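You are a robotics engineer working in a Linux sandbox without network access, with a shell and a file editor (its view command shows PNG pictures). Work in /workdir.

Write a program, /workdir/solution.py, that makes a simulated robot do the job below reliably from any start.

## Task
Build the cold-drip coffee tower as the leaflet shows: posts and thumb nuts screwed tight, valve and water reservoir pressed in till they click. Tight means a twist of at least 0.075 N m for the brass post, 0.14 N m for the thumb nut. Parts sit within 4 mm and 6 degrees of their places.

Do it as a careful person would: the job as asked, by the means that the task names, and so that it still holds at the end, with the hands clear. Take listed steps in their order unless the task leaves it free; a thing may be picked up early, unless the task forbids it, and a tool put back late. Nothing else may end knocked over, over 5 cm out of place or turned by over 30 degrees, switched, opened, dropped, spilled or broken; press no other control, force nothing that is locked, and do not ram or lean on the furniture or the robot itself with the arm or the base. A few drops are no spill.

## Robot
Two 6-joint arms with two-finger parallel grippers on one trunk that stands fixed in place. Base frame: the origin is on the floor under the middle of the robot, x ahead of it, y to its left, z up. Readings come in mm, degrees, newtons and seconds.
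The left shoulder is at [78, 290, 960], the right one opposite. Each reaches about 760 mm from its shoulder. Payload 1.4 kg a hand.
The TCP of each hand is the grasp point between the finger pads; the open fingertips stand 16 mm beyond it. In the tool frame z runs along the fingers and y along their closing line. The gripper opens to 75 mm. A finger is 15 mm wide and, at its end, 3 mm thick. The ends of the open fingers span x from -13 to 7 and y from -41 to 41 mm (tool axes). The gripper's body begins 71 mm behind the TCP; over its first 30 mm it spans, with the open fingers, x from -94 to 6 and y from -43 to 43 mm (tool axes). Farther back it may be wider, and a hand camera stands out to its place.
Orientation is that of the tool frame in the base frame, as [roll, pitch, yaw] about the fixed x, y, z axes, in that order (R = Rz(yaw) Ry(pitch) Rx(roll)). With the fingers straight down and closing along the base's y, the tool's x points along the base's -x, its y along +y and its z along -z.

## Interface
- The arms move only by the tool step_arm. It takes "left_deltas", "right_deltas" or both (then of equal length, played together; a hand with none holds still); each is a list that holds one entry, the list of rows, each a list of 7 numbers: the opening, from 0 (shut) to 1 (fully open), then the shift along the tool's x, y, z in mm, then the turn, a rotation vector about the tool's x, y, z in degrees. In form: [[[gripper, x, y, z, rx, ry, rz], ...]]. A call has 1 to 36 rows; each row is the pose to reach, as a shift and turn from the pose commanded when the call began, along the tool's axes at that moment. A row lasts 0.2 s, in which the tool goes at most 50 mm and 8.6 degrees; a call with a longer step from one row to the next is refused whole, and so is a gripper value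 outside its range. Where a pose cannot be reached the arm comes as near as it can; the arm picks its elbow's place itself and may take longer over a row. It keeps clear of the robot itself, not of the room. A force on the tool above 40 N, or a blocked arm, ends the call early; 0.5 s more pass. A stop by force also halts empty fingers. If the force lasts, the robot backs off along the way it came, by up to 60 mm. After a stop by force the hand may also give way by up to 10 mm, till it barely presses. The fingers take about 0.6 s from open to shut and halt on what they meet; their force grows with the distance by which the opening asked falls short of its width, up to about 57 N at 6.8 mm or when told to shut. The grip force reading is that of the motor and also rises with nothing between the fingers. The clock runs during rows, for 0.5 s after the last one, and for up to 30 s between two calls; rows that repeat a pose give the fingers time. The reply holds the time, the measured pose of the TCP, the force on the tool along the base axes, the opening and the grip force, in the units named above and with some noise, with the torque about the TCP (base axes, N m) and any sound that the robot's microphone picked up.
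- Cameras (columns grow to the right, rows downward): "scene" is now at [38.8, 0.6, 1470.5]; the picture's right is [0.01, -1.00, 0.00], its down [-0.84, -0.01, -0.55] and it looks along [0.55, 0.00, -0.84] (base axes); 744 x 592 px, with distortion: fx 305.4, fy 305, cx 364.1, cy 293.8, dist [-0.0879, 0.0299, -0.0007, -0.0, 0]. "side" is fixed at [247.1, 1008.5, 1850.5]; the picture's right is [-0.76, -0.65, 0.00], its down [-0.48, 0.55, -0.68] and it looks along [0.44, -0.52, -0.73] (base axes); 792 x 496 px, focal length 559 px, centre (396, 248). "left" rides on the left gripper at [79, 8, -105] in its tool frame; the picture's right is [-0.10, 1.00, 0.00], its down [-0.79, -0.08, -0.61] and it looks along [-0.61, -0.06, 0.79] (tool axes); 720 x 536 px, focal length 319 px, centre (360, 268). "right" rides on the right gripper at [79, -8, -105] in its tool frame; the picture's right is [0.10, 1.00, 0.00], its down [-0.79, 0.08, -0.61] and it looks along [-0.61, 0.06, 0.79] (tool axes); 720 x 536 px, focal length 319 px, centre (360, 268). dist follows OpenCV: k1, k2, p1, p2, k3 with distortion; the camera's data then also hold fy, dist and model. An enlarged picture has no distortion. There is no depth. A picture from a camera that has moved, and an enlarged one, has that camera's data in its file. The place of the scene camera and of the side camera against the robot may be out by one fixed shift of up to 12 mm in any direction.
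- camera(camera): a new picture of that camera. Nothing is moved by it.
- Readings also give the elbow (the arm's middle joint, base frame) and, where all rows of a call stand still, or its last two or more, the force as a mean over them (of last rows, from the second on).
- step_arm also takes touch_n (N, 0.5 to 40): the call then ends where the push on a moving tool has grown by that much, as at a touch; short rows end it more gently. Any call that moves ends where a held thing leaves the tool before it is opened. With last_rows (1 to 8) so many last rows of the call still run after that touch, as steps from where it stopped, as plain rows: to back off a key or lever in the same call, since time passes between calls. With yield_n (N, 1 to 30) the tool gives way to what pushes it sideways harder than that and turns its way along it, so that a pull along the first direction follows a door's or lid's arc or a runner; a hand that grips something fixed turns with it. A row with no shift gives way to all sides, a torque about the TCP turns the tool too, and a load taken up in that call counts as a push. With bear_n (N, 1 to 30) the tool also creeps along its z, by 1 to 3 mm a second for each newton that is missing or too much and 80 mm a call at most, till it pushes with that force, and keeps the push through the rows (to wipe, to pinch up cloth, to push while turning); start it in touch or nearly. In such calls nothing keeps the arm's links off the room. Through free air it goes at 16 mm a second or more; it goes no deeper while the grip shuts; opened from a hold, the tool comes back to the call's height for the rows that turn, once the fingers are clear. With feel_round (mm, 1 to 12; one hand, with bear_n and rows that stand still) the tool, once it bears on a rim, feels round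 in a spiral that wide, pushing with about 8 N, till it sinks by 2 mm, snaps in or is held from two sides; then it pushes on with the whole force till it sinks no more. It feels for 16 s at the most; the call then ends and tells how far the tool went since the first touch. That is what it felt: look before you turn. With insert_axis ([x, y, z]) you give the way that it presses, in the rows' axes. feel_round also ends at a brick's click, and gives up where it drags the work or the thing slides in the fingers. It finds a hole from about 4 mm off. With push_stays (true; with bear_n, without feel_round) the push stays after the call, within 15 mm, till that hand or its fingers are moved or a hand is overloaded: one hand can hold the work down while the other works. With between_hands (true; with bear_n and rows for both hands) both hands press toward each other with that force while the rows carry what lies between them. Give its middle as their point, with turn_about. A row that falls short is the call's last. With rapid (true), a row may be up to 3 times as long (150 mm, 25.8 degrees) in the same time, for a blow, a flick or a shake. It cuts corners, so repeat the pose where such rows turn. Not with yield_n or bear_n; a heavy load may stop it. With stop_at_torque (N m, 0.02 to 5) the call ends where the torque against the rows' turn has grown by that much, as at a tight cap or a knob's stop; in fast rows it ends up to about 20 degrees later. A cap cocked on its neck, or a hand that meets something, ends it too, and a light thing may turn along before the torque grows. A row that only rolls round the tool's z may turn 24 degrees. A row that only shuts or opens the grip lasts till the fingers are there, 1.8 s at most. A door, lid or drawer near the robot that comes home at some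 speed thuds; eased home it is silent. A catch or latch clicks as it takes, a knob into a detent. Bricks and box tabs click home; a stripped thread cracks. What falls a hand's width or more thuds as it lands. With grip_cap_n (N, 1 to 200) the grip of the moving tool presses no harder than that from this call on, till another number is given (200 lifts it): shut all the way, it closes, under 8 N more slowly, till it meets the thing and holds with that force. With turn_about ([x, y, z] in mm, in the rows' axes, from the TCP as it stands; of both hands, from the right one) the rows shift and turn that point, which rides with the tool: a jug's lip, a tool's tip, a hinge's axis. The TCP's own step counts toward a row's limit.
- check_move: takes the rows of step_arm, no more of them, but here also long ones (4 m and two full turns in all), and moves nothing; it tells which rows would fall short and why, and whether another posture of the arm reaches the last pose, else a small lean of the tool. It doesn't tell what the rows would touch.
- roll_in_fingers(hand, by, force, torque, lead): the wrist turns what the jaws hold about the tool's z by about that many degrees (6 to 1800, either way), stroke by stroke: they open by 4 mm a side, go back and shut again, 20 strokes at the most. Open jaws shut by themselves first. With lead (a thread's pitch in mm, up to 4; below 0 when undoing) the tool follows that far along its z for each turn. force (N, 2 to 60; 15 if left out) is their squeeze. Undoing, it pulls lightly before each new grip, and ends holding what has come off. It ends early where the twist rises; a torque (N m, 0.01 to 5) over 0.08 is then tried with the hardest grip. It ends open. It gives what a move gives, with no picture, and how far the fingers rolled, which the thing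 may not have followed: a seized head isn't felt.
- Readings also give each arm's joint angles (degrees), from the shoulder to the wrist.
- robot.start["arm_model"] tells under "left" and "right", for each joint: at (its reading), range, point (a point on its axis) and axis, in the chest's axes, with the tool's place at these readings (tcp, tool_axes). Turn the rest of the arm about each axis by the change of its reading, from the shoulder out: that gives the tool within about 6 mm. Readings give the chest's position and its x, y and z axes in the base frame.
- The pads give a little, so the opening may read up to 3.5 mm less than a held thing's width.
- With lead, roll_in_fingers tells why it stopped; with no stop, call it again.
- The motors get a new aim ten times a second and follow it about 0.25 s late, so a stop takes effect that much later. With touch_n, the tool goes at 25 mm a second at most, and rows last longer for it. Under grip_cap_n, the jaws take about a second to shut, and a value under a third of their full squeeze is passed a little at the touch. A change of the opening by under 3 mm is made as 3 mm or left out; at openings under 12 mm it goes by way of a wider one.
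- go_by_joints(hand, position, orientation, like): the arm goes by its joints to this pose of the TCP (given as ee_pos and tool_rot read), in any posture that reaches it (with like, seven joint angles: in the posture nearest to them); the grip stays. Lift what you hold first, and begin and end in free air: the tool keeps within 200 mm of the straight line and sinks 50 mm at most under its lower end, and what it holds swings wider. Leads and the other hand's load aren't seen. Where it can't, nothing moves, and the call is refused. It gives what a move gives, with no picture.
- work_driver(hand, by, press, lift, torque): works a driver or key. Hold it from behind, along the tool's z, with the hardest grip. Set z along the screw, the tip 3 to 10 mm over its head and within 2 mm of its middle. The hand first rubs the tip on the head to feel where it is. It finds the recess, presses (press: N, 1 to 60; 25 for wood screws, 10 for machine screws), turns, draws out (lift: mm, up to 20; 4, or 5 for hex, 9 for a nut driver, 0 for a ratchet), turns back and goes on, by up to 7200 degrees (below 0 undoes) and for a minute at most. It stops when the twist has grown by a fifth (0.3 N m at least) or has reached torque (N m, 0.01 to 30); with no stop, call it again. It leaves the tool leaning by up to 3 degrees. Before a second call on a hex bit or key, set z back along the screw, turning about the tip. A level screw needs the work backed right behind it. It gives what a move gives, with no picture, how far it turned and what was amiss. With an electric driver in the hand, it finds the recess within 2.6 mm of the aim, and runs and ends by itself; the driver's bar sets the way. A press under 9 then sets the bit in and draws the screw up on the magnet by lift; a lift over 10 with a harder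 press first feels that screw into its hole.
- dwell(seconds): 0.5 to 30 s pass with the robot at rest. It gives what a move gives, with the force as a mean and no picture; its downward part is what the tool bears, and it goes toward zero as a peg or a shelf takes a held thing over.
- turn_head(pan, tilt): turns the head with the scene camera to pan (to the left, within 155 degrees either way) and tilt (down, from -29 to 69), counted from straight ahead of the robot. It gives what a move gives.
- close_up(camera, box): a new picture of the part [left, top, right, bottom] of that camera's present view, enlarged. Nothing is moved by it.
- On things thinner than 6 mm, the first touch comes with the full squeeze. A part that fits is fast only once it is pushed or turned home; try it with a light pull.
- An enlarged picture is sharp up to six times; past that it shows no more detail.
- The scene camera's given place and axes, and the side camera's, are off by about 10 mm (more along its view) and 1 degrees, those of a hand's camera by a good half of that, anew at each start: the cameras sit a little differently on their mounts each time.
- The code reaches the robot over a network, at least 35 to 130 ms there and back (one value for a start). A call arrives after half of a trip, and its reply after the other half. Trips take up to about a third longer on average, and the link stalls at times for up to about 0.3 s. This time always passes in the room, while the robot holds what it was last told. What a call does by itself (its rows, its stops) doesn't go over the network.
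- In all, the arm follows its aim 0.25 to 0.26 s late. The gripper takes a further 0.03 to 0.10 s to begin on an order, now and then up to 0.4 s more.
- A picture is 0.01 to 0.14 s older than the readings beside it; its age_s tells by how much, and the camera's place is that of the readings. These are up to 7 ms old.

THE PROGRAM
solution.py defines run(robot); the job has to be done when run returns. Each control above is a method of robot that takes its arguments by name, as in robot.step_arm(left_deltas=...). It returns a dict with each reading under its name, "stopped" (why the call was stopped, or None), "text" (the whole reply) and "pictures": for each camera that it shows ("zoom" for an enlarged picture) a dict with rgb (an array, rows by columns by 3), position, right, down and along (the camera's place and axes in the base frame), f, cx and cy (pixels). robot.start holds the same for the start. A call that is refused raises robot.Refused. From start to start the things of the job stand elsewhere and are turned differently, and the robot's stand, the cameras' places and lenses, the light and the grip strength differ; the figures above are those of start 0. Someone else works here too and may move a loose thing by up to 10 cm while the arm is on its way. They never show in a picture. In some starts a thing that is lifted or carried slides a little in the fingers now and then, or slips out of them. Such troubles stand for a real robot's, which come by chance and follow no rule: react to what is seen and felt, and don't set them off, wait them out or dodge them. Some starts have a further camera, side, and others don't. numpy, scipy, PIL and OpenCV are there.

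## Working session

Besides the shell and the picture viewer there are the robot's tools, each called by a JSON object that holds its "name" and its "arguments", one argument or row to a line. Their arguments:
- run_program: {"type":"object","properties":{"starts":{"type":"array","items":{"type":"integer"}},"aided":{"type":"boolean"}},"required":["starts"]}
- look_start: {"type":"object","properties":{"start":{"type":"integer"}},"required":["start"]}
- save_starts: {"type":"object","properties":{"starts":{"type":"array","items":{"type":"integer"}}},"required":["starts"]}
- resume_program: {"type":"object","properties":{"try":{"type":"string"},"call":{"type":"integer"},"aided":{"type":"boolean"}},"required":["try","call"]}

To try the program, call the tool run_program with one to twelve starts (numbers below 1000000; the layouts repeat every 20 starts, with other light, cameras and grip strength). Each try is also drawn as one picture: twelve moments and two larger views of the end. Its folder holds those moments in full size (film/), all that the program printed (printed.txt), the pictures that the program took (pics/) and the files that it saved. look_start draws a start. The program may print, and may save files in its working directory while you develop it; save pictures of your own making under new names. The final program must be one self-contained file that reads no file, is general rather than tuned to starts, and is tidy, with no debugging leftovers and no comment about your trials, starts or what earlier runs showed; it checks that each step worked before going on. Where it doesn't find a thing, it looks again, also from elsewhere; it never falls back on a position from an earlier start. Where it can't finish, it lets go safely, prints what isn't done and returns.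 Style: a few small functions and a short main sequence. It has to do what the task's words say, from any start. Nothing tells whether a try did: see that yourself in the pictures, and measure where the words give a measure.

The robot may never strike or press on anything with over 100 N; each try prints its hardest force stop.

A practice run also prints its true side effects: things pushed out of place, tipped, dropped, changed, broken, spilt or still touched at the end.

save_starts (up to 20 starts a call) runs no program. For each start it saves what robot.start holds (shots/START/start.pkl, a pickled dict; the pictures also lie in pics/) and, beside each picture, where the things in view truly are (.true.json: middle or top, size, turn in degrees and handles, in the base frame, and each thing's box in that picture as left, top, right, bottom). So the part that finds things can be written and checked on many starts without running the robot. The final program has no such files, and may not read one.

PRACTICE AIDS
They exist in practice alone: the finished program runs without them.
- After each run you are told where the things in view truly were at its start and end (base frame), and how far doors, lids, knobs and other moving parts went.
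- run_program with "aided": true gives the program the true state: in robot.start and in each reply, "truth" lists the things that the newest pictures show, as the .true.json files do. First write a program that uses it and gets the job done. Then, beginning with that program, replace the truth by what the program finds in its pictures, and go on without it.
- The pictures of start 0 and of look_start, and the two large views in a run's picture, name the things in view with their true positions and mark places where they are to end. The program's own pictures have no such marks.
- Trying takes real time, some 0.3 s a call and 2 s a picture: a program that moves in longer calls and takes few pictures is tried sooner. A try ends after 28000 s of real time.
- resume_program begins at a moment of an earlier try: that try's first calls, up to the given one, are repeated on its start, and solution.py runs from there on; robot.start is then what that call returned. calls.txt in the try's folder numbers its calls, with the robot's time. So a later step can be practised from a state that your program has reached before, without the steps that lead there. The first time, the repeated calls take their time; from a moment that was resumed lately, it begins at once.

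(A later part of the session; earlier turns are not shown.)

```bash
cd /workdir/dev; cat src/70_handling.py
```

```text
# ---------------------------------------------------------------- handling the parts

TIGHT, CLICKS = {"post": 0.075, "nut": 0.14}, ("valve", "reservoir")  # the twist asked for (N m); what is pressed in
Seat = collections.namedtuple("Seat", "height rest gates")

# A part's height over the base's top, how much higher it rests till it is screwed or pressed home,
# and the heights over its seat at which it meets something that it has to be lined up with.
SEATS = {"post": Seat(0, 4, [11.5]), "flask": Seat(0, 0, [6]), "wide shelf": Seat(90, 0, [134, 116]),
         "chamber": Seat(86, 0, [16]), "filter": Seat(105, 0, [47]), "spreader": Seat(145, 0, [7]),
         "narrow shelf": Seat(205, 0, [19]), "nut": Seat(217.5, 6, [7.5]), "valve": Seat(195.3, 2, [18]),
         "reservoir": Seat(228.4, 2, [15]), "cover": Seat(306.5, 0, [7])}
HOLDERS = {"chamber": "wide shelf", "filter": "chamber", "spreader": "chamber", "valve": "narrow shelf", "reservoir": "valve",
           "cover": "reservoir"}

# How far a part may have shifted (mm) and turned (degrees) since it was last seen.
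HELD, RESTING = np.array([2, 1, 2, 2, 3, 2]), np.array([2, 2, 2, 2, 2, 2])
NUDGED, LOOSE_FIT = np.array([0.7, 0.7, 0.05, 0.05, 0.05, 0.5]), np.array([0.4, 0.4, 0, 0, 0, 0.15])


def watch(cell, arm, point):
    """Brings the other hand to where its camera sees the point from another side."""
    helper, seen_along = arm.partner, bearing(point - arm.camera.world[:3, 3])
    choices = []
    for heading, dip, distance in itertools.product(range(-110, 111, 10), (30, 42, 55, 70), (220, 280, 350, 430)):
        T = tool_pose(point, heading, dip) @ shift(-CAMERA_IN_TOOL - distance * unit([-0.3, 0, 1]))
        q = helper.posture_for(T, 6)
        if q is not None:
            choices.append((distance / 100 + 5 * abs(np.cos(np.radians(heading - seen_along))) + strain([q]) / 4, T, q))
    near = point + arc(0, 0, 12)[::6] @ np.eye(3)[:2]
    for _, T, q in sorted(choices, key=first):
        hidden = any(body.hides(near, apply(T, CAMERA_IN_TOOL), 2).any() for body in arm.bodies)
        if not hidden and cell.clearance(helper, [q], 75)[0] > 50:
            helper.opening = 75.0
            with contextlib.suppress(NoWay):
                return cell.travel(helper, q)


def find_in_hand(cell, views, part):
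    """Fits a part that may have slid or turned between the fingers, from many poses."""
    trials = []
    for part.T in [pose(rot("y", tilt), (x, 0, z)) @ part.T for x, z, tilt in [(0, 0, 0), *DICE.normal(0, (4, 4, 7), (24, 3))]]:
        match = fit(itertools.product(views, [part]), [Unknown(part, HELD, (0, 0, 0))], cell.movables, 6)[part]
        trials.append((agreement({part: match}, 60), part.T))
    part.T = max(trials, key=first)[1]


def sight(cell, arm, part, freedom, point=None):
    """Measures a part's pose anew, and the base's with it."""
    point = part.middle if point is None else point
    tower = [other for other in cell.parts if cell.base in other.chain() and length((point - cell.base.middle)[:2]) < 100]
    freedoms = {other: LOOSE_FIT for other in cell.parts if other.parent is cell.base and other.name not in TIGHT}
    amiss = []
    for reach in (6, 18):
        freedoms.update({cell.base: NUDGED * reach / 6, part: np.multiply(freedom, reach / 6)})
        before = [(body, body.T) for body in freedoms]
        views = cell.look(arm, point)
        if part in amiss and part in (arm.held, arm.partner.held):
            find_in_hand(cell, views, part)
        matches = cell.refit(views, freedoms, reach / 4, reach)
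        amiss = [bodies[0] for bodies in ([part], tower) if agreement({b: matches[b] for b in bodies}, 25, 0.6) < cell.strictness]
        if not amiss:
            return
        for body, T in before:
            body.T = T
    raise Trouble(f"the {amiss[0].name} is not where it was expected")


def glance(cell, arm, part, freedom):
    """Like sight, but goes on with what was known where the part does not show well."""
    with contextlib.suppress(Trouble):
        sight(cell, arm, part, freedom)


def grasp(arm, grip, force=30):
    arm.grip(force)
    arm.heard = ""
    if not -5 < arm.gap - grip.width < 3:
        arm.spread(open_gap(grip))
        raise Trouble(f"the {arm.name} hand did not get its grip")


def release(reach):
    arm = reach.arm
    arm.held.attach(None)
    arm.held = None
    arm.spread(open_gap(reach.grip, RELEASE))
    arm.glide(shift(reach.away) @ arm.hand.world, 10)


def comes_up(arm, move):
    """Lifts the held part in short steps, and gives up if the hand is held back, so that nothing else is carried off."""
    start, count = arm.hand.world, int(length(move) / 19) + 1
    for goal in (shift(move * (k + 1) / count) @ start for k in range(count)):
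        arm.glide(goal, 8)
        if goal[2, 3] - arm.hand.world[2, 3] > 10:
            arm.glide(start, 8)
            return False
    return True


def leave_stuck(cell, arm):
    """Lets go of a part that does not come up; in the tower, its thread or catch has taken."""
    part = arm.held
    release(Reach(0, arm, held_grip(arm), None, -50 * arm.hand.world[:3, 2]))
    x, y, _ = apply(inv(cell.base.world), part.middle)
    if part.name in (*TIGHT, *CLICKS) and abs(x) < 85 and abs(y) < 8:
        part.attach(cell.base)
    raise Trouble(f"the {part.name} is stuck")


def lift_off(cell, arm):
    """Lifts the part just grasped: straight up, or aslant where something overhangs it."""
    def room(move):
        way = [shift(move * share) @ arm.hand.world for share in (0.15, 0.3, 0.5, 0.75, 1)]
        return min(cell.room(arm, way, [cell.furniture[1]]), 3)

    moves = [PICK_LIFT * UP] + [np.r_[aside, PICK_LIFT] for r in (15, 35, 70) for aside in arc(0, 0, r)[::4]]
    seated = arm.held.world[2, 2] > 0.99 and (arm.held.world[2, 3] > TABLE + 10 or arm.held.name in CLICKS)
    move = moves[0] if seated or room(moves[0]) == 3 else max(moves, key=lambda move: room(move) - length(move) / 50)
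    if not comes_up(arm, move):
        leave_stuck(cell, arm)


def pick(cell, part, reach):
    arm, before = reach.arm, part.world
    arm.opening = min(reach.grip.width + 30, 75)
    cell.travel(arm, arm.posture_for(shift(reach.away) @ reach.tool))
    sight(cell, arm, part, 2 * NUDGED)
    if length(part.world[:3, 3] - before[:3, 3]) > 5:
        raise Trouble(f"the {part.name} has been moved")
    arm.opening = open_gap(reach.grip)
    tool = part.world @ inv(before) @ reach.tool
    arm.glide(shift(reach.away / 2) @ tool, 15, free=True)
    arm.home_in(tool, 10)
    grasp(arm, reach.grip)
    arm.held = part
    part.attach(arm.hand)
    lift_off(cell, arm)


def hand_over(cell, part, giver, take):
    """Passes the part to the other hand."""
    sight(cell, giver, part, HELD)
    give = Reach(0, giver, held_grip(giver), None, None)
    meeting = next(filter(None, (find_meeting(cell, part, give, take) for _ in range(4))), None)
    if not meeting:
        raise Trouble(f"the hands cannot meet at the {part.name}")
    taker, take = take.arm, meeting[1]
    with posed(giver, meeting[0], giver.gap):
        local = inv(part.world) @ take.tool
    cell.travel(giver, meeting[0])
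    taker.opening = open_gap(take.grip)
    cell.travel(taker, taker.posture_for(shift(take.away) @ take.tool))
    for back in (18, 0):
        sight(cell, taker, part, HELD)
        taker.home_in(part.world @ local @ shift(0, 0, -back), 12)
    grasp(taker, take.grip)
    giver.spread(open_gap(give.grip))
    giver.held, taker.held = None, part
    part.attach(taker.hand)
    giver.glide(giver.hand.world @ shift(0, 0, -50), 12)
    cell.park(giver)
    sight(cell, taker, part, HELD)


def landings(cell, arm):
    """Yields poses on free spots of the table where the hand can leave its part, each with a Reach; the handiest first."""
    part, others = arm.held, [other for other in cell.parts if other is not arm.held] + cell.furniture[2:]
    upright, lying = restings(part.name)
    poses = [] if part.name in (*CLICKS, "post") else (8 * upright)[:36]
    poses += sorted(lying[::len(lying) // 60 + 1], key=lambda T: 3 * abs(T[2, 2]) - T[0, 2])
    spots = apply(cell.furniture[1].T, [(x, y, 0) for x in range(70, 300, 20) for y in range(-70, -500 - x, -20)])
    costs = length(spots[:, :2] - (400, 0)) - 5 * np.min([other.distance(spots + 10 * UP, 110) for other in others], 0)
    for rise, T in itertools.product((4, 20, 45), poses):
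        places = (shift(spot) @ T for spot in spots[np.argsort(DICE.normal(costs, 40))])
        for place in itertools.islice((place for place in places if apart([part.at(place)], others) > 15), 10):
            reach = find_reach(cell, arm, held_grip(arm), part, shift(0, 0, rise) @ place, PICK_LIFT, RELEASE)
            if reach:
                yield place, reach
                break


def put_down(cell, arm, *errand):
    """Lays the held part on the table; if its goal and lift are given, where it can be taken there from."""
    def leads_on(landing):
        with supposing(part, T=landing[0], parent=None), supposing(arm, held=None):
            return not errand or plan_grips(cell, part, *errand)

    part = arm.held
    glance(cell, arm, part, HELD)
    choices = itertools.chain(filter(leads_on, itertools.islice(landings(cell, arm), 20)), landings(cell, arm))
    for _, reach in choices:
        cell.travel(arm, arm.posture_for(shift(0, 0, PICK_LIFT) @ reach.tool))
        glance(cell, arm, part, HELD)
        arm.glide(shift(0, 0, -5) @ reach.tool, 6)
        return release(reach)
    raise Trouble(f"there is no place to put the {part.name} down")


def drag_out(cell, part):
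    """Slides a low part toward the free middle of the table, with the shut fingertips on it; tells whether it could."""
    column = part.middle + np.outer(np.arange(20, -10, -0.5), UP)
    touch = column[np.argmax(part.distance(column) < 0.3)]
    others = [other for other in cell.parts if other is not part] + cell.furniture[2:]
    moves, choices = arc(0, 0, 65) @ np.eye(3)[:2], []
    move = min(moves, key=lambda move: length((touch + move)[:2]) - 2 * apart([part.at(shift(move) @ part.T)], others))
    for arm, heading, (dip, roll) in itertools.product(cell.arms, range(-45, 46, 15), POKES):
        T = tool_pose(touch, bearing(touch - arm_root(arm.side)) + heading, dip, roll) @ shift(-FINGERTIP)
        way = [arm.posture_for(shift(step) @ T, 2.5) for step in (40 * UP, 0 * UP, move, move + 40 * UP)]
        choices.append((strain(way) - dip / 10, arm, T, way))
    for cost, arm, T, way in sorted(choices, key=first):
        if cost < np.inf and cell.clearance(arm, way, 0, [part], 6).min() > 2:
            arm.spread(0)
            cell.travel(arm, way[0])
            sight(cell, arm, part, NUDGED)
            for step in (-4 * UP, move - 4 * UP, move + 40 * UP):
                arm.glide(shift(step) @ T, 6)
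            part.T = shift(move) @ part.T
            return True


def bring_nearer(cell, part, goal, lift):
    """Moves a part that lies or is held badly to a better place; the fingers may graze a neighbour to get at it."""
    for room in () if part.parent else (1.2, -0.5, -2, -3.5):
        starts = list(reaches(cell, part, part.world, PICK_LIFT, 14, room))
        if starts:
            pick(cell, part, min(starts, key=first))
            break
        flat = part.name in ("spreader", "cover") and abs(part.T[2, 2]) > 0.99
        if (flat or room < -3 and part.name in PINCHES and part.middle[2] < TABLE + 20) and drag_out(cell, part):
            break
    for arm in cell.arms:
        if arm.held:
            put_down(cell, arm, goal, lift)


def fetch(cell, part, goal, lift):
    """Gets the part into a hand that can take it to its goal, and returns that hand's Reach there."""
    for arm in cell.arms:
        reach = arm.held is part and find_reach(cell, arm, held_grip(arm), part, goal, lift, RELEASE)
        if reach:
            return reach
    plan = plan_grips(cell, part, goal, lift)
    if not plan:
        bring_nearer(cell, part, goal, lift)
        raise Trouble(f"the {part.name} had to be laid better first")
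    if plan[0].arm.held is not part:
        pick(cell, part, plan[0])
    for give, take in zip(plan, plan[1:]):
        hand_over(cell, part, give.arm, take)
    arm = plan[-1].arm
    for grip, room in itertools.product((held_grip(arm), plan[-1].grip), (1.2, -0.5)):
        reach = find_reach(cell, arm, grip, part, goal, lift, RELEASE, room)
        if reach:
            return reach
    raise Trouble(f"the {part.name} sits badly in the hand")


def seat_of(cell, part, x):
    """The pose of the part in the tower, turned as little from its present one as its symmetry allows."""
    place = next((holder.T[:2, 3] for holder in cell.named(HOLDERS.get(part.name)) if holder.parent is cell.base), (x, 0))
    seat, R = cell.base.world @ shift(*place, BASE_TOP + SEATS[part.name].height), part.world[:3, :3]
    if part.name in PINCHES:
        return pose(swing(R[:, 2], seat[:3, 2]) @ R, seat[:3, 3])
    return min((seat @ S for S in symmetries(part.name)), key=lambda T: length(turn_vector(R.T @ T[:3, :3])))


def off_seat(cell, part, x):
    """How far the part is beside its seat and over it (mm), and how far it is turned from it (degrees)."""
    miss = inv(seat_of(cell, part, x)) @ part.world
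    ends = np.outer([-1, 1], [0 if part.name in PINCHES else POST_SPAN, 0, 0])
    return length((apply(miss, ends) - ends)[:, :2]).max(), miss[2, 3], length(turn_vector(miss))


def hold_over(cell, arm, x, offset, pace, free):
    """Moves the held part to an offset from its seat."""
    arm.glide(shift(offset) @ seat_of(cell, arm.held, x) @ inv(arm.held.T), pace, free)


def pass_gate(cell, arm, x, gate, rest):
    """Lowers the held part through a gate, lining it up on the way; where it catches, lifts it and tries again."""
    part = arm.held
    for attempt in range(14):
        if attempt and not comes_up(arm, (gate + 18 - off_seat(cell, part, x)[1]) * UP):
            return
        aim = np.r_[DICE.normal(0, 0.08 * attempt, 2), 0]
        for height in (18, 12, 7, 3.5):
            hold_over(cell, arm, x, aim + (gate + height) * UP, 6, True)
            if height == 12:
                sight(cell, arm, part, HELD, part.world[:3, 3])
        if off_seat(cell, part, x)[0] < 1.6 + 0.2 * attempt:
            hold_over(cell, arm, x, aim + max(gate - 9, rest - 3) * UP, 3, False)
            sight(cell, arm, part, HELD, part.world[:3, 3])
            aside, height, turned = off_seat(cell, part, x)
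            if height < max(gate - 4, rest + 2.5) and aside < 3 and turned < 4:
                return
    raise Trouble(f"the {part.name} does not go in")


def deepest(cell, part):
    """How near to its seat the fingers can take the filter, down in the chamber."""
    def is_reached(z):
        return any(reaches(cell, part, shift(0, 0, z) @ seat_of(cell, part, 0), SEATS[part.name].gates[0] + 26 - z, RELEASE, 2.5))

    return next(filter(is_reached, range(8, 20, 3)), 20)


def set_in(cell, part, x):
    """Fetches a part and lowers it onto its seat; returns the Reach of the hand that still holds it."""
    seat = SEATS[part.name]._replace(rest=deepest(cell, part)) if part.name == "filter" else SEATS[part.name]
    lift = seat.gates[0] + min(20, 26 - seat.rest)
    reach = fetch(cell, part, shift(0, 0, seat.rest) @ seat_of(cell, part, x), lift)
    arm = reach.arm
    cell.travel(arm, arm.posture_for(shift(0, 0, lift) @ reach.tool))
    watch(cell, arm, seat_of(cell, part, x)[:3, 3] + seat.gates[0] * UP)
    sight(cell, arm, part, HELD, part.world[:3, 3])
    for gate in seat.gates:
        pass_gate(cell, arm, x, gate, seat.rest)
    for height in np.arange(seat.rest - 1.5, seat.gates[-1] - 9, 36)[::-1]:
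        hold_over(cell, arm, x, height * UP, 6, False)
        sight(cell, arm, part, HELD, part.world[:3, 3])
    return reach


def let_go(cell, reach, x):
    """Leaves the held part in the tower, and checks that it sits there."""
    arm, part = reach.arm, reach.arm.held
    release(reach)
    part.T = shift(0, 0, SEATS[part.name].rest * (part.name in TIGHT)) @ seat_of(cell, part, x)
    sight(cell, arm, part, RESTING, part.world[:3, 3] + 20 * UP)
    aside, height, turned = off_seat(cell, part, x)
    if aside > 3.5 or height > 3.5 + SEATS[part.name].rest * (part.name in TIGHT) or turned > 5.5:
        raise Trouble(f"the {part.name} does not sit well")
    if part.name not in TIGHT:
        seated = part.at(seat_of(cell, part, x))
        part.T = shift((part.middle - seated.middle) * (1, 1, 0)) @ seated.T
    part.attach(cell.base)


def draw_out(cell, arm):
    """Lifts the held part straight up till it is clear of the other parts."""
    part, others = arm.held, [other for other in cell.parts if other is not arm.held]
    rises = (z for z in range(0, 170, 10) if apart([part.at(shift(0, 0, z) @ part.world)], others) > 6)
    rise = next(rises, 0)
    if rise and not comes_up(arm, max(rise, 30) * UP):
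        leave_stuck(cell, arm)


def stand_back(cell):
    """Ends whatever the hands were doing, and takes the empty ones out of the way."""
    for arm in sorted(cell.arms, key=lambda arm: (arm.push, -length(arm.hand.world[:3, 3] - cell.base.middle))):
        if arm.held and not arm.still_holds():
            cell.lose(arm.held)
            arm.held = None
        if arm.push:
            arm.send([arm.posture] * 6)
        if arm.held:
            draw_out(cell, arm)
            continue
        if arm.gap > arm.opening + 2:
            arm.spread(arm.gap + RELEASE)
        cell.park(arm)
```

```bash
cd /workdir/dev; cat src/50_grips.py src/90_main.py
```

```text
# ---------------------------------------------------------------- choosing grips

Grip = collections.namedtuple("Grip", "tool width cost")  # the tool's pose in the part's frame
Reach = collections.namedtuple("Reach", "cost arm grip tool away")  # a grip put on a part; open fingers come from away

# Where a round part may be pinched: height, diameter, and how far from the TCP toward the fingertips.
PINCHES = {
    "post": [(70, 15.8, 2), (45, 15.8, 2), (125, 11, 2), (170, 11, 2), (80, 15.8, 11), (40, 15.8, 13), (150, 11, 12)],
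    "flask": [(26, 64, 2)],
    "chamber": [(45, 52, 2)],
    "filter": [(34, 11, 9), (38, 11, 8), (2, 43, 6)],
    "spreader": [(14.5, 54, 8), (7, 54, 9), (0, 43.2, 13)],
    "nut": [(14.5, 21.8, 7), (11, 21.8, 11.5)],
    "valve": [(38, 32, 6), (43, 32, 9), (27, 32, 9), (12, 13, 9), (25, 32, 13)],
    "reservoir": [(55, 58, 2), (75, 58, 6), (41, 58, 6), (6, 14, 9)],
    "cover": [(25, 16, 9), (13, 60, 9), (8, 60, 8)],
}
FACES = {"valve": (12, 35, 26), "nut": (1.5, 11.5, 23)}  # a pinch on its two faces, when it lies crosswise: radius, height, width
POKES = [(70, 0), (55, 0), (42, 0), (35, 0), (40, 35), (40, -35), (36, 90), (36, -90)]  # dip and roll of shut fingers that press
PICK_LIFT, RELEASE = 35, 8
DIPS = (-90, -60, -45, -30, -15, 0, 10, 20, 30, 38, 45, 52, 60, 75, 90)


def pinch(point, heading, dip, roll, depth):
    return tool_pose(point, heading, dip, roll) @ shift(0, 0, -depth)


def gripper(T, gap):
    hand = Body("hand", PALM, T)
    return [hand] + [Body("finger", solids, shift(0, side * gap / 2, 0), hand) for solids, side in zip(FINGERS, (1, -1))]


def apart(bodies, others):
    rows = np.vstack([body.skin() for body in bodies])
    return min((other.distance(rows[:, :3], 60) - rows[:, 3]).min() for other in others)


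@functools.cache
def grips(name):
    """The grips that a part allows, the best first."""
    if name in PINCHES:
        found = [Grip(pinch((0, 0, height), 0, dip, roll, depth), width, 6 * rank + abs(dip - 45) / 8 + roll / 60)
                 for rank, (height, width, depth) in enumerate(PINCHES[name]) for dip in DIPS for roll in (0, 180)]
    else:
        found = [Grip(pinch((x, y, 6), heading, 0, roll, 0), 12, abs(heading - 90) / 15 + abs(x) / 6)
                 for x, y in ((0, -32 if name == "wide shelf" else -23), (45, -10), (-45, -10))
                 for heading in (50, 70, 90, 110, 130) for roll in (90, -90)]
        found += [Grip(pinch((x, 0, 2.8 + 9.5 * np.cos(np.radians(dip - 45))), heading, dip, 0, 9), 30, x / 20 + abs(dip - 70) / 15)
                  for x in (58, 74) for heading in (0, 180) for dip in (45, 60, 75, 90)]
    if name in FACES:
        radius, height, width = FACES[name]
        found += [Grip(pinch((radius, 0, height), heading, 0, roll, 11) @ shift(x, 0, 0), width, 40 + abs(heading - 180) / 10)
                  for heading in range(90, 271, 15) for roll in (90, -90) for x in (0, -4)]
    part = Body(name, SHAPES[name], np.eye(4))
    return sorted((g for g in found if apart(gripper(g.tool, g.width + 3), [part]) > 0.8), key=lambda g: g.cost)


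@functools.cache
def symmetries(name):
    return [pose(rot("z", angle)) for angle in range(0, 360, 10 if name in PINCHES else 180)]


def open_gap(grip, spare=14):
    return min(grip.width + spare, 75)


def held_grip(arm):
    return Grip(inv(arm.held.T), arm.gap + 0.6, 0)


@contextlib.contextmanager
def supposing(thing, **values):
    """Gives attributes other values for a while."""
    before = {key: getattr(thing, key) for key in values}
    vars(thing).update(values)
    try:
        yield
    finally:
        vars(thing).update(before)


@contextlib.contextmanager
def posed(arm, q, gap):
    """Shows the arm in another posture for a while."""
    arm.show(q, gap)
    try:
        yield
    finally:
        arm.show(arm.posture, arm.gap)


def strain(postures):
    """A cost that grows as postures near the joint limits or bend the wrist aside."""
    if any(q is None for q in postures):
        return np.inf
    return 30 / min(joint_margin(q) for q in postures) + abs(postures[0][4] - 90) / 20 + abs(postures[0][5]) / 60


def find_reach(cell, arm, grip, part, place, lift, spare, room=1.2):
    """The easiest free way to have this grip on the part at a place, and lift mm above it."""
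    tools = [place @ S @ grip.tool for S in symmetries(part.name)]
    postures = [[arm.posture_for(shift(0, 0, z) @ T, 2.5) for z in (0, lift)] for T in tools]
    whim = max(cell.attempt - 1, 0)  # so that a way that keeps failing gives place to others
    costs = [strain(pair) for pair in postures] + whim * (DICE.random(len(tools)) + 4 * DICE.random())
    free = functools.partial(cell.clearance, arm, caution=6, ignore=arm.partner.bodies)
    with supposing(part, T=place, parent=None), supposing(arm, held=None):
        for k in np.argsort(costs)[:np.isfinite(costs).sum()]:
            if free(postures[k][:1], open_gap(grip, spare))[0] < room:
                continue
            with supposing(part, T=shift(0, 0, -1000)):
                if free(postures[k][1:], grip.width + 3)[0] < room:
                    continue
            for away in 50 * unit([UP - 2 * tools[k][:3, 2], -tools[k][:3, 2], UP]):
                way = [arm.posture_for(shift(away * share) @ tools[k], 2.5) for share in (0.15, 0.35, 0.65, 1)]
                if strain(way) < np.inf and (free(way, open_gap(grip, spare)) > room + np.array([0, 0, 0.8, 2.8])).all():
                    return Reach(costs[k] + grip.cost / 2, arm, grip, tools[k], away)


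def find_meeting(cell, part, give, take):
    """Where one hand can pass the part to the other: the giver's posture, and the taker's Reach."""
    giver, taker, back = give.arm, take.arm, shift(0, 0, -50)
    holding = [body for z in (0, -20) for body in gripper(give.grip.tool @ shift(0, 0, z), open_gap(give.grip))]
    tools = [S @ take.grip.tool for S in symmetries(part.name)]
    gaps = [apart(gripper(T, open_gap(take.grip)) + gripper(T @ shift(0, 0, -20), take.grip.width), holding) for T in tools]
    roomy = [(T, gap) for T, gap in zip(tools, gaps) if gap > 5]
    choices = []
    for R, (T, gap) in zip(Rotation.random(2000, 0).as_matrix(), itertools.cycle(roomy)):
        place = pose(R, DICE.uniform((330, -80, 980), (480, 80, 1100))) @ shift(-part.solids[0].box.mean(0))
        if (place @ T)[0, 2] > -0.2 and (place @ give.grip.tool)[0, 2] > -0.2:
            pairs = [[arm.posture_for(place @ tool @ step, 8) for step in (np.eye(4), back)]
                     for arm, tool in ((giver, give.grip.tool), (taker, T))]
            choices.append((sum(map(strain, pairs)) + 150 / gap, place, place @ T, pairs))
    for cost, place, tool, (giving, taking) in sorted(choices, key=first)[:40]:
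        if cost < np.inf and cell.clearance(giver, giving, 75, taker.bodies + [part]).min() > 25:
            with posed(giver, giving[0], give.grip.width), supposing(part, T=place, parent=None), supposing(taker, held=None):
                others = [body for body in cell.parts + cell.furniture if body is not part]
                if (cell.clearance(taker, taking, open_gap(take.grip)).min() > 1.2 and apart([part], others) > 25
                        and cell.clearance(taker, taking, 75, giver.fingers + [giver.hand, part]).min() > 25):
                    return giving[0], Reach(cost, taker, take.grip, tool, -50 * tool[:3, 2])


def reaches(cell, part, *where):
    found = (find_reach(cell, arm, grip, part, *where) for grip in grips(part.name) for arm in cell.arms)
    return (reach for reach in found if reach)


def plan_grips(cell, part, goal, lift):
    """The grip that brings the part to its goal, or else two, with a hand-over between them; None if there are none."""
    starts = [Reach(0, arm, held_grip(arm), None, None) for arm in cell.arms if arm.held is part]
    ends, direct, best = [], [], (np.inf, None)
    room = 1.2 if any(reaches(cell, part, goal, lift, RELEASE)) else -0.5
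    for end in reaches(cell, part, goal, lift, RELEASE, room):
        ends.append(end)
        start = not starts and find_reach(cell, end.arm, end.grip, part, part.world, PICK_LIFT, 14)
        direct += [start._replace(cost=start.cost + end.cost)] if start else []
        if direct and min(map(first, direct)) < end.grip.cost + 5:
            break
    if direct:
        return [min(direct, key=first)]
    starts = starts or list(reaches(cell, part, part.world, PICK_LIFT, 14))
    pairs = sorted(((a.cost + b.cost, [a, b]) for a, b in itertools.product(starts, ends) if a.arm is not b.arm), key=first)
    for count, (cost, pair) in enumerate(pairs):
        if cost + 12 > best[0] or count > (40 if best[1] else 150):
            break
        meeting = find_meeting(cell, part, *pair)
        best = min(best, (cost + meeting[1].cost, pair), key=first) if meeting else best
    return best[1]


# ---------------------------------------------------------------- the job

# The leaflet's steps: each part, and where along the base it goes.
STEPS = [("post", -POST_SPAN), ("post", POST_SPAN), ("flask", 0), ("wide shelf", 0), ("chamber", 0), ("filter", 0),
         ("spreader", 0), ("narrow shelf", 0), ("nut", -POST_SPAN), ("nut", POST_SPAN), ("valve", 0), ("reservoir", 0),
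         ("cover", 0)]
ATTEMPTS = 14


def get_ready(cell):
    """Clears the view, finds all things, and measures the arms against them."""
    for arm in cell.arms:
        raised = arm.posture + (PARKED - arm.posture) * (0.08, 0.35, 0.35, 0.35, 0.35, 0.35)
        arm.follow(densely([arm.posture, raised, PARKED], 40), 60, free=True)
    survey(cell, cell.panorama(cell.head, cuboid(200, 950, -700, 700, TABLE, TABLE + 100)))
    for arm in cell.arms:
        cell.fit_mount(arm)
        cell.calibrate(arm)
        cell.park(arm)


def choose(cell, name, x):
    """The part for a step: the one that is already in its place or in a hand, or else a loose one."""
    parts = [part for part in cell.named(name) if part.parent is not cell.base or abs(part.T[0, 3] - x) < 10]
    if not parts or cell.base in cell.missing:
        raise Trouble(f"the {'base' if parts else name} is nowhere to be seen")
    return min(parts, key=lambda part: (part.parent is None, length(part.middle - cell.base.middle)))


def mount(cell, part, x):
    if part.parent is not cell.base:
        reach = set_in(cell, part, x)
        if part.name in CLICKS:
            return press_home(cell, reach, x)
        let_go(cell, start_thread(cell, reach, x) if part.name in TIGHT else reach, x)
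    if part.name in TIGHT:
        screw(cell, part, x)


def empty_hands(cell):
    for arm in cell.arms:
        if arm.held:
            put_down(cell, arm)
            cell.park(arm)


def do_step(cell, name, x):
    for cell.attempt in range(ATTEMPTS):
        try:
            stand_back(cell)
            if cell.attempt % 4 == 3:
                empty_hands(cell)
            review(cell)
            return mount(cell, choose(cell, name, x), x)
        except (Trouble, cell.robot.Refused) as trouble:
            print(f"Trying the {name} again: {trouble}.")
    raise Trouble(f"the {name} could not be mounted")


def finish(cell):
    """Lays down whatever a hand still holds, and parks the arms."""
    for _ in range(3):
        with contextlib.suppress(Trouble, cell.robot.Refused):
            stand_back(cell)
            empty_hands(cell)


def run(robot):
    cell, steps = Cell(robot), list(STEPS)
    try:
        get_ready(cell)
        while steps:
            do_step(cell, *steps[0])
            steps.pop(0)
        print("The tower is built.")
    except (Trouble, robot.Refused) as trouble:
        print(f"Stopping, as {trouble}. Not done: {', '.join(name for name, _ in steps)}.")
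    finish(cell)
```

```bash
cd /workdir/dev; cat src/45_cell.py src/40_arm.py
```

```text
# ---------------------------------------------------------------- the work cell

PARKED = np.array([-60.0, -20, 70, 60, 90, 0])
TILE = np.array([700, 546])  # the pixels that each enlarged picture adds to a panorama
CALIBRATION_POSES = [(340, 0, 65, 0), (340, -30, 50, 35), (290, -10, 80, -25), (350, 35, 60, 25), (400, 40, 40, -30),
                     (470, 0, 40, 0)]  # distance from the shoulder, heading, dip and roll


class Router:
    """Finds a path of postures that keeps room mm clear, or near its ends about as much as they have themselves."""

    def __init__(self, arm, goal, room, clearance):
        self.arm, self.room, self.clearance, self.ends = arm, room, clearance, np.array([arm.posture, goal])
        at_ends = clearance(self.ends)
        if at_ends[1] < -2:
            raise NoWay(f"no room for the {arm.name} arm")
        self.least = np.clip(1, at_ends - 5, at_ends - 0.7)

    def is_free(self, a, b):
        for path in (densely([a, b], step) for step in (100, 14)):
            wanted = (self.least + 0.06 * span(path[:, None] - self.ends)).min(1)
            if (self.clearance(path) < np.minimum(wanted, self.room)).any():
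                return False
        return True

    def stray(self, q):
        """A random posture near this one, more likely up and back."""
        T, size = forward(self.arm.side, q), DICE.choice((15, 40, 100))
        move = DICE.random(3) @ [UP, -T[:3, 2], 0.6 * DICE.normal(size=3)]
        return inverse(self.arm.side, pose(turn(DICE.normal(0, DICE.random() * size / 4, 3)) @ T[:3, :3], T[:3, 3] + size * move))

    def shorten(self, path):
        leap = next(k for k in range(len(path) - 1, 0, -1) if k == 1 or self.is_free(path[0], path[k]))
        return [path[0], *(self.shorten(path[leap:]) if leap < len(path) - 1 else path[-1:])]

    def find(self):
        """Grows branches from both ends till two of them can be joined."""
        if self.is_free(*self.ends):
            return self.ends
        trees = [[[q]] for q in self.ends]
        for side in (0, 1) * 600:
            branch = trees[side][int(len(trees[side]) * DICE.random() ** 0.7)]
            q = self.stray(branch[-1])
            if self.arm.margin(q) > min(5, self.arm.margin(branch[-1])) and self.is_free(branch[-1], q):
                trees[side].append(branch + [q])
                other = max(trees[1 - side], key=lambda other: len(other) * DICE.random())
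                if self.is_free(q, other[-1]):
                    return self.shorten((branch + [q] + other[::-1])[::1 - 2 * side])
        raise NoWay(f"no free way for the {self.arm.name} arm")


class Cell:
    """The robot and all that is known to be round it."""

    def __init__(self, robot):
        self.robot = robot
        self.arms = [Arm(robot, "left", 1), Arm(robot, "right", -1)]
        self.arms[0].partner, self.arms[1].partner = self.arms[::-1]
        self.head = Body("scene", T=given_pose(robot.start["pictures"]["scene"]))
        self.furniture = [Body("trunk", TRUNK, np.eye(4))]
        self.missing, self.parts = [Body(name, SHAPES[name]) for name in SHAPES for _ in PEGS.get(name, "1")], []
        self.base, self.block = self.missing[:2]
        self.attempt = 0  # how often the present step has gone wrong

    def named(self, name):
        return [part for part in self.parts if part.name == name]

    def lose(self, part):
        self.parts.remove(part)
        self.missing.append(part)
        part.T, part.parent = None if part.parent else part.T, None

    @property
    def strictness(self):
        """A part that shows less than this share of its edges counts as moved."""
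        return 0.45 - 0.018 * self.attempt

    @property
    def movables(self):
        return self.parts + self.arms[0].bodies + self.arms[1].bodies

    def enlarged(self, camera, slope, spread):
        """An enlarged picture round a ray of the camera; slope and spread (upward) are tangents of angles."""
        lens = self.robot.start["pictures"][camera.name]
        size, (k1, k2), r2 = np.array(lens["rgb"].shape[1::-1]), lens.get("dist", (0, 0))[:2], slope @ slope
        half = size * np.clip(lens["f"] * spread / size[1], 1 / 12, 1 / 2.2)
        centre = np.clip([lens["cx"], lens["cy"]] + lens["f"] * slope * (1 + k1 * r2 + k2 * r2 ** 2), half, size - half)
        box = [int(x) for x in np.r_[centre - half, centre + half]]
        return self.robot.close_up(camera=camera.name, box=box)["pictures"]["zoom"]

    def view(self, camera, point=None, radius=0):
        """A new picture; if a point is given, an enlarged one of what lies within the radius of it."""
        if point is None:
            return View(self.robot.camera(camera=camera.name)["pictures"][camera.name], camera)
        P = apply(inv(camera.world), point)
        depth = max(P[2], 1)
        return View(self.enlarged(camera, P[:2] / depth, radius * length(P) / depth ** 2), camera)

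    def panorama(self, camera, points):
        """A view of all the points, put together from enlarged pictures."""
        P, f = apply(inv(camera.world), points), 1400 if camera is self.head else 750
        pixels = f * np.clip(P[:, :2] / np.maximum(P[:, 2:], 1), (-0.85, -0.65), (0.85, 0.65))
        counts = np.ceil((np.ptp(pixels, axis=0) + 0.15 * f) / TILE).astype(int)
        size = counts * TILE
        corner, rgb = (pixels.min(0) + pixels.max(0) - size) / 2, np.zeros((*size[::-1], 3), np.uint8)
        for index in np.ndindex(*counts):
            tile = self.enlarged(camera, (corner + np.add(index, 0.5) * TILE) / f, 0.53 * TILE[1] / f)
            k = f / tile["f"]
            warp = np.c_[k * np.eye(2), -corner - 0.5 - k * (np.array([tile["cx"], tile["cy"]]) - 0.5)]
            cv2.warpAffine(np.ascontiguousarray(tile["rgb"], np.uint8), warp, size, rgb, borderMode=cv2.BORDER_TRANSPARENT)
        return View({"rgb": rgb, "f": f, "cx": -corner[0], "cy": -corner[1]}, camera)

    def refit(self, views, freedoms, doubt=1.5, reach=6.0):
        """Fits the cameras, which may be off by doubt mm, and the bodies that are given a freedom, to the views."""
        unknowns = [Unknown(body, spread, apply(body.T @ inv(body.world), body.middle)) for body, spread in freedoms.items()]
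        cameras = [view.camera for view in views]
        for arm in self.arms:
            if arm.camera in cameras:
                arm.frame.T = arm.root
                unknowns.append(Unknown(arm.frame, [doubt] * 3 + [doubt / 5] * 3, arm.hand.world[:3, 3]))
        if self.head in cameras:
            unknowns.append(Unknown(self.head, [0.1] * 3 + [0.02] * 3))
        return fit(itertools.product(views, self.parts), unknowns, self.movables, reach)

    def look(self, arm, point):
        """Views of the point from the arm's own camera, and from the others that face it."""
        views = [self.view(arm.camera), self.view(self.head, point, 130)]
        helper = arm.partner.camera
        if angle_between(apply(inv(helper.world), point), UP) < 42:
            views.append(self.view(helper, point, 95))
        return views

    def clearance(self, arm, postures, gap, ignore=(), caution=3):
        """For each posture, the least distance of the arm and its load from anything else."""
        load = [arm.held] if arm.held and arm.held not in ignore else []
        probes, own = [], []
        for q in postures:
            arm.show(q, gap)
            tip = np.vstack([arm.hand.skin(caution)] + [body.skin() for body in arm.fingers + load])
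            own.append(min((link.distance(tip[::5, :3], 100) - tip[::5, 3]).min() for link in arm.links[:2]))
            probes.append(np.vstack([tip] + [link.skin(caution + 3) for link in arm.links[1:]]))
        arm.show(arm.posture, arm.gap)
        rows = np.vstack(probes)
        others = [b for b in self.furniture + self.movables if b not in arm.bodies + load and b not in ignore]
        distance = np.min([body.distance(rows[:, :3], 120) for body in others], 0) - rows[:, 3]
        return np.minimum(distance.reshape(len(probes), -1).min(1), own)

    def room(self, arm, poses, ignore=()):
        """The least clearance of the arm in these poses of its tool; minus infinity if it does not reach them."""
        way = [arm.posture_for(T) for T in poses]
        return -np.inf if any(q is None for q in way) else self.clearance(arm, way, arm.gap, ignore).min()

    def travel(self, arm, goal, room=20.0):
        """Moves to a posture round all that is in the way, and the more slowly the nearer it passes."""
        if goal is None:
            raise NoWay(f"the {arm.name} arm cannot reach that far")
        clearance = functools.partial(self.clearance, arm, gap=max(arm.gap, arm.opening))
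        path = densely(Router(arm, goal, room, clearance).find(), 20)[1:]
        arm.follow(path, np.clip(2.5 * clearance(path), 12, 45 if arm.held else 75), free=True)

    def park(self, arm):
        if length(arm.posture - PARKED) > 5:
            self.travel(arm, PARKED)

    def calibrate(self, arm):
        """Learns the arm's errors from pictures of the parts, taken in several postures."""
        ahead, doubt = unit((np.mean([part.middle for part in self.parts], 0) - arm_root(arm.side)) * [1, 1, 0]), 15.0
        for distance, heading, dip, roll in CALIBRATION_POSES:
            T = tool_pose(arm_root(arm.side) + distance * ahead, bearing(ahead) + heading * arm.side, dip, roll * arm.side)
            postures = (arm.posture_for(shift(0, 0, z) @ T, 8) for z in range(-50, 200, 25))
            q = next((q for q in postures if q is not None and self.clearance(arm, [q], 75)[0] > 25 + 2 * doubt), None)
            if q is not None:
                self.travel(arm, q, 20 + 2 * doubt)
                if agreement(self.refit([self.view(arm.camera)], {}, doubt, 3 * doubt)) > 0.45:
                    arm.learn()
                    doubt = max(doubt / 3, 2.5)
                arm.frame.T = arm.root
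        if len(arm.samples) < 3:
            raise Trouble(f"the {arm.name} hand's camera does not recognise the parts")

    def fit_mount(self, arm):
        """Finds where the camera sits on its hand, from the outline of the fingers at two openings."""
        sightings = []
        for opening in (20, 75):
            arm.spread(opening)
            outlines = [Body("outline", [Wire(FINGER_OUTLINE * [1, side, 1])], shift(0, side * arm.gap / 2, 0), arm.hand) for side in (1, -1)]
            sightings += itertools.product([self.view(arm.camera)], outlines)
        fit(sightings, [Unknown(arm.camera, [8, 8, 8, 0.5, 0.5, 0.5])], [], 25)


# ---------------------------------------------------------------- an arm

LINK_WEIGHTS = np.array([0, 12.8, 8.8, 4.4, 3.9, 6.9])
LINK_CENTRES = [(0, 0, 0), (0, 0, 132), (122, 0, 30), (74, 0, 0), (35, 0, 0), (90, 0, -5)]
STIFFNESS = np.array([1.4, 1.4, 1.4, 0.17, 0.17, 0.17])  # N m for each degree that a motor trails its command
FLEX = np.array([0.04, 0.048, 0.031, 0.23, 0.25, 0.23])  # degrees that a link bends beyond its motor, per N m
PLAY, DRAG = 0.12, np.array([0.5, 0.5, 0.5, 0.02, 0.02, 0.02])  # a link's play, and the torque that makes it trail
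FRICTION, LOAD_FRICTION = np.array([0.25, 0.25, 0.2, 0.3, 0.3, 0.3]), np.array([0, 0.05, 0.05, 0.2, 0.2, 0])
ERROR_SPREAD = np.array([[10, 10, 1.5, 0.2, 0.2, 1],  # the arm's place against the scene camera's map
                         [0.4, 0.4, 0.4, 4, 3, 3],  # offsets of the joints
                         [0, 0.006, 0.006, 0.03, 0.04, 0],  # more flex
                         [12, 6, 4, 0.3, 0.7, 0.4]])  # skew
SKEW_LIMIT = 11.3


def moments(side, q, points, forces):
    """Torque (N m) of each force, at its point, about each joint."""
    frames = link_frames(side, q)
    levers = np.asarray(points)[:, None] - np.array(frames)[:6, :3, 3]
    return (np.cross(levers, np.asarray(forces)[:, None]) * joint_axes(side, frames)).sum(2) / 1000


def own_weight(side, q):
    centres = [apply(F, centre) for F, centre in zip(link_frames(side, q), LINK_CENTRES)]
    return np.tril(moments(side, q, centres, np.outer(LINK_WEIGHTS, -UP))).sum(0)


def row_counts(side, path, pace):
    """How many rows each leg of a path takes at up to pace mm, and a fifth as many degrees, a row."""
    poses = np.array([forward(side, q) for q in path])
    turns = length(turn_vector(poses[:-1, :3, :3].transpose(0, 2, 1) @ poses[1:, :3, :3]))
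    return np.max([length(np.diff(poses[:, :3, 3], axis=0)), 5 * turns, 5 * np.abs(np.diff(path, axis=0)).max(1)], 0) / pace


def eased(side, path, pace):
    """One posture for each row along a path, with a soft start and stop."""
    run = np.r_[0, np.cumsum(row_counts(side, path, pace) + 1e-6)]
    count = int(run[-1]) + 3
    speed = np.r_[np.minimum(1, (np.minimum(np.arange(count), np.arange(count)[::-1]) + 0.5) / 2), 0]
    return list(np.array([np.interp(np.cumsum(speed) / speed.sum() * run[-1], run, joint) for joint in np.transpose(path)]).T)


class Arm:
    """An arm's shape, its true posture, and commands that make up for its soft and sticky joints."""

    def __init__(self, robot, name, side):
        self.robot, self.name, self.side = robot, name, side
        self.frame = Body("frame", T=np.eye(4))
        self.links = [Body("link", solids, parent=self.frame) for solids in LINKS]
        self.hand = Body("hand", PALM, parent=self.frame)
        self.fingers = [Body("finger", solids, parent=self.hand) for solids in FINGERS]
        self.errors, self.samples = np.zeros((4, 6)), []
        self.way, self.sag, self.drag = np.zeros(6), np.array([0, -0.2, -0.35, 0, 0, 0]), np.zeros(6)
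        self.opening, self.held, self.push, self.heard, self.partner = 75.0, None, 0.0, "", None
        self.command = self.read_joints(robot.start)
        self.camera = Body(name, T=inv(forward(side, self.command)) @ given_pose(robot.start["pictures"][name]), parent=self.hand)
        self.absorb(robot.start)

    @property
    def bodies(self):
        return self.links + [self.hand] + self.fingers

    @property
    def root(self):
        return pose(turn(self.errors[0, 3:]), self.errors[0, :3] + TABLE * UP) @ shift(-TABLE * UP)

    def read_joints(self, reply):
        """The joint angles, with their rounding refined by the tool's position."""
        q = np.delete(reply[self.name + "_joint angles"], 2)
        J = np.radians(jacobian(self.side, q)[:3])
        return q + J.T @ np.linalg.solve(J @ J.T + 20 * np.eye(3), reply[self.name + "_ee_pos"] - forward(self.side, q)[:3, 3])

    def load_torques(self, q, push):
        """The torques from the held part's weight, and from pushing down with it or with the fingertips."""
        point = FINGERTIP if self.held is None else apply(inv(self.hand.world), self.held.middle)
        weight = 0 if self.held is None else WEIGHTS.get(self.held.name, 0.3)
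        return moments(self.side, q, [apply(forward(self.side, q), point)], [(push - weight) * UP])[0]

    def skew(self, reading):
        """The part of the joints' error that acts like a shift and turn of the whole arm."""
        twist = np.r_[self.errors[3, :3], np.radians(self.errors[3, 3:])]
        change = np.degrees(np.linalg.solve(jacobian(self.side, reading, arm_root(self.side)), twist))
        return change * SKEW_LIMIT / max(length(change), SKEW_LIMIT)

    def give(self, torques, way):
        """The part of the joints' error that comes from offset, bending and play."""
        torques = torques - DRAG * way
        return self.errors[1] + (FLEX + self.errors[2]) * torques + PLAY * np.tanh(torques / 0.05)

    def true_posture(self, reading, torques, way):
        return reading + self.skew(reading) + self.give(torques, way)

    def reading_for(self, q, give, rounds=6):
        reading = q - give
        for _ in range(rounds):
            reading = q - give - self.skew(reading)
        return reading

    def lead(self, torques):
        """Degrees by which each joint's command has to be ahead of it, in the way that it moves."""
        return self.sag + self.way * (FRICTION + LOAD_FRICTION * np.abs(torques) + self.drag)

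    def absorb(self, reply):
        self.reading, self.gap = self.read_joints(reply), reply[self.name + "_finger_gap"]
        self.twist = reply[self.name + "_ft_torque"][2]
        weight = own_weight(self.side, self.reading + self.errors[1])
        self.yielded = self.reading - self.command + self.lead(weight)
        self.torques = weight + STIFFNESS * (self.yielded - np.clip(self.yielded, -0.3, 0.3))
        self.posture = self.true_posture(self.reading, self.torques, self.way)
        self.show(self.posture, self.gap)

    def show(self, q, gap):
        """Puts the arm's bodies into a posture."""
        frames = link_frames(self.side, q)
        for body, T in zip(self.bodies, frames[:5] + [frames[6], shift(0, gap / 2, 0), shift(0, -gap / 2, 0)]):
            body.T = T

    def posture_for(self, T, margin=1.0):
        q = inverse(self.side, inv(self.frame.T) @ T)
        return q if self.margin(q) >= margin else None

    def margin(self, q):
        """The joint margin of a posture and, near the limits, of its reading too."""
        margin = joint_margin(q)
        return min(margin, joint_margin(self.reading_for(q, self.errors[1], 1))) if -2 < margin < 14 else margin

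    def learn(self):
        """Refits the arm's errors to all poses in which the hand was seen, the present one included."""
        def misfit(scaled):
            self.errors = scaled.reshape(4, 6) * ERROR_SPREAD
            root = self.root
            E = np.array([inv(seen) @ root @ forward(self.side, self.true_posture(*state)) for *state, seen in self.samples])
            off = forward(self.side, self.true_posture(q, own_weight(self.side, q), np.zeros(6))) - truest
            return np.r_[E[:, :3, 3].ravel() / 0.7, turn_vector(E).ravel() / 0.15, off[:3, 3] / 1.5, scaled]

        truest = tool_pose((420, 300 * self.side, 810), 0, 85)  # where the readings are nearest to the truth
        q = inverse(self.side, truest)
        self.samples.append((self.reading, self.torques, self.way.copy(), self.hand.world))
        start = (self.errors / np.maximum(ERROR_SPREAD, 1e-9)).ravel()
        misfit(least_squares(misfit, start, loss="soft_l1", f_scale=1.5, xtol=1e-3, ftol=1e-3).x)
        self.frame.T, self.posture = self.root, self.true_posture(self.reading, self.torques, self.way)
        self.show(self.posture, self.gap)

    def send(self, postures, push=0.0, openings=None):
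        """One row for each posture. A joint's command leads by its friction, in the way it moves, and by its load."""
        rows, origin, turning_point = [], inv(forward(self.side, self.command)), self.posture
        pushes = push if np.ndim(push) else np.linspace(self.push, push, len(postures) + 1)[1:]
        for q, self.push, self.opening in zip(postures, pushes, openings or itertools.repeat(self.opening)):
            self.way = np.where(np.abs(q - turning_point) * JOINT_LEVERS > 0.8, np.sign(q - turning_point), self.way)
            turning_point = np.where((q - turning_point) * self.way > 0, q, turning_point)
            load = self.load_torques(q, self.push)
            torques = own_weight(self.side, q) + load
            self.command = self.reading_for(q, self.give(torques, self.way)) + self.lead(torques) - load / STIFFNESS
            rows.append(self.row(origin @ forward(self.side, self.command)))
        return self.step(rows)

    def row(self, move=np.eye(4)):
        return np.r_[self.opening / 75, move[:3, 3], turn_vector(move)].tolist()

    def step(self, rows, **options):
        reply = self.robot.step_arm(**{self.name + "_deltas": [rows]}, rapid=True, **options)
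        self.absorb(reply)
        self.heard += str(reply.get("heard") or "")
        if reply["stopped"]:
            self.partner.absorb(reply)
            self.relax()
            self.partner.relax()
            raise Trouble(f"the {self.name} arm was stopped: {reply['stopped']}")
        if self.held and self.gap < 4:
            raise Trouble(f"the {self.held.name} has slipped out of the fingers")
        return reply

    def relax(self):
        """Commands the pose that the arm reads, so that it pushes nothing and the command is known again."""
        self.command, self.way, self.push = self.reading, np.zeros(6), 0.0
        T = forward(self.side, self.command)
        angles = Rotation.from_matrix(T[:3, :3]).as_euler("xyz", degrees=True)
        with contextlib.suppress(self.robot.Refused):
            self.absorb(self.robot.go_by_joints(hand=self.name, position=T[:3, 3].tolist(), orientation=angles.tolist(),
                                                like=np.insert(self.command, 2, 0).tolist()))

    def follow(self, path, pace, free=False):
        """Moves through the postures at up to pace mm, and a fifth as many degrees, a row.

        A move in free air teaches the arm how far its joints trail.
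        """
        path, pace, half = np.array([self.posture, *path]), np.broadcast_to(pace, len(path)), len(path) // 2
        counts = row_counts(self.side, path, pace)
        if half and (counts.sum() > 32 or counts @ pace > 5 * 170):
            self.follow(path[1:half + 1], pace[:half])
            return self.follow(path[half + 1:], pace[half:], free)
        self.send(eased(self.side, path, pace))
        if np.abs(self.yielded).max() > 12:
            self.relax()
            raise Trouble(f"the {self.name} arm is off its course")
        miss = np.clip(path[-1] - self.posture, -0.6, 0.6)
        telling = free & (((self.posture - path[0]) * self.way > 0.1) | (miss * self.way > 0))
        self.sag = np.clip(self.sag + 0.25 * miss * telling, -1.2, 1.2)
        self.drag = np.clip(self.drag + 0.25 * miss * telling * self.way, -0.5, 0.8)

    def glide(self, T, pace, free=False):
        """Moves the tool straight to a pose."""
        start = self.hand.world
        count = int(max(length(T[:3, 3] - start[:3, 3]) / 8, length(turn_vector(inv(start) @ T)) / 4)) + 1
        path = [self.posture_for(blend(start, T, (k + 1) / count), -1) for k in range(count)]
        if any(q is None for q in path):
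            raise Trouble(f"the {self.name} arm cannot reach that far")
        self.follow(path, pace, free)

    def home_in(self, T, pace):
        """Glides to a pose in free air, and corrects what that missed."""
        for _ in range(3):
            self.glide(T, pace, free=True)
            if length((T - self.hand.world)[:3, 3]) < 1.6:
                return

    def grip(self, force):
        self.opening = 0.0
        self.step([self.row()], grip_cap_n=force)

    def still_holds(self):
        with contextlib.suppress(Trouble):
            self.opening = 0.0
            self.step([self.row()] * 8, grip_cap_n=30)
        return self.gap >= 4

    def spread(self, opening):
        self.opening = min(opening, 75.0)
        self.step([self.row()], grip_cap_n=200)
```

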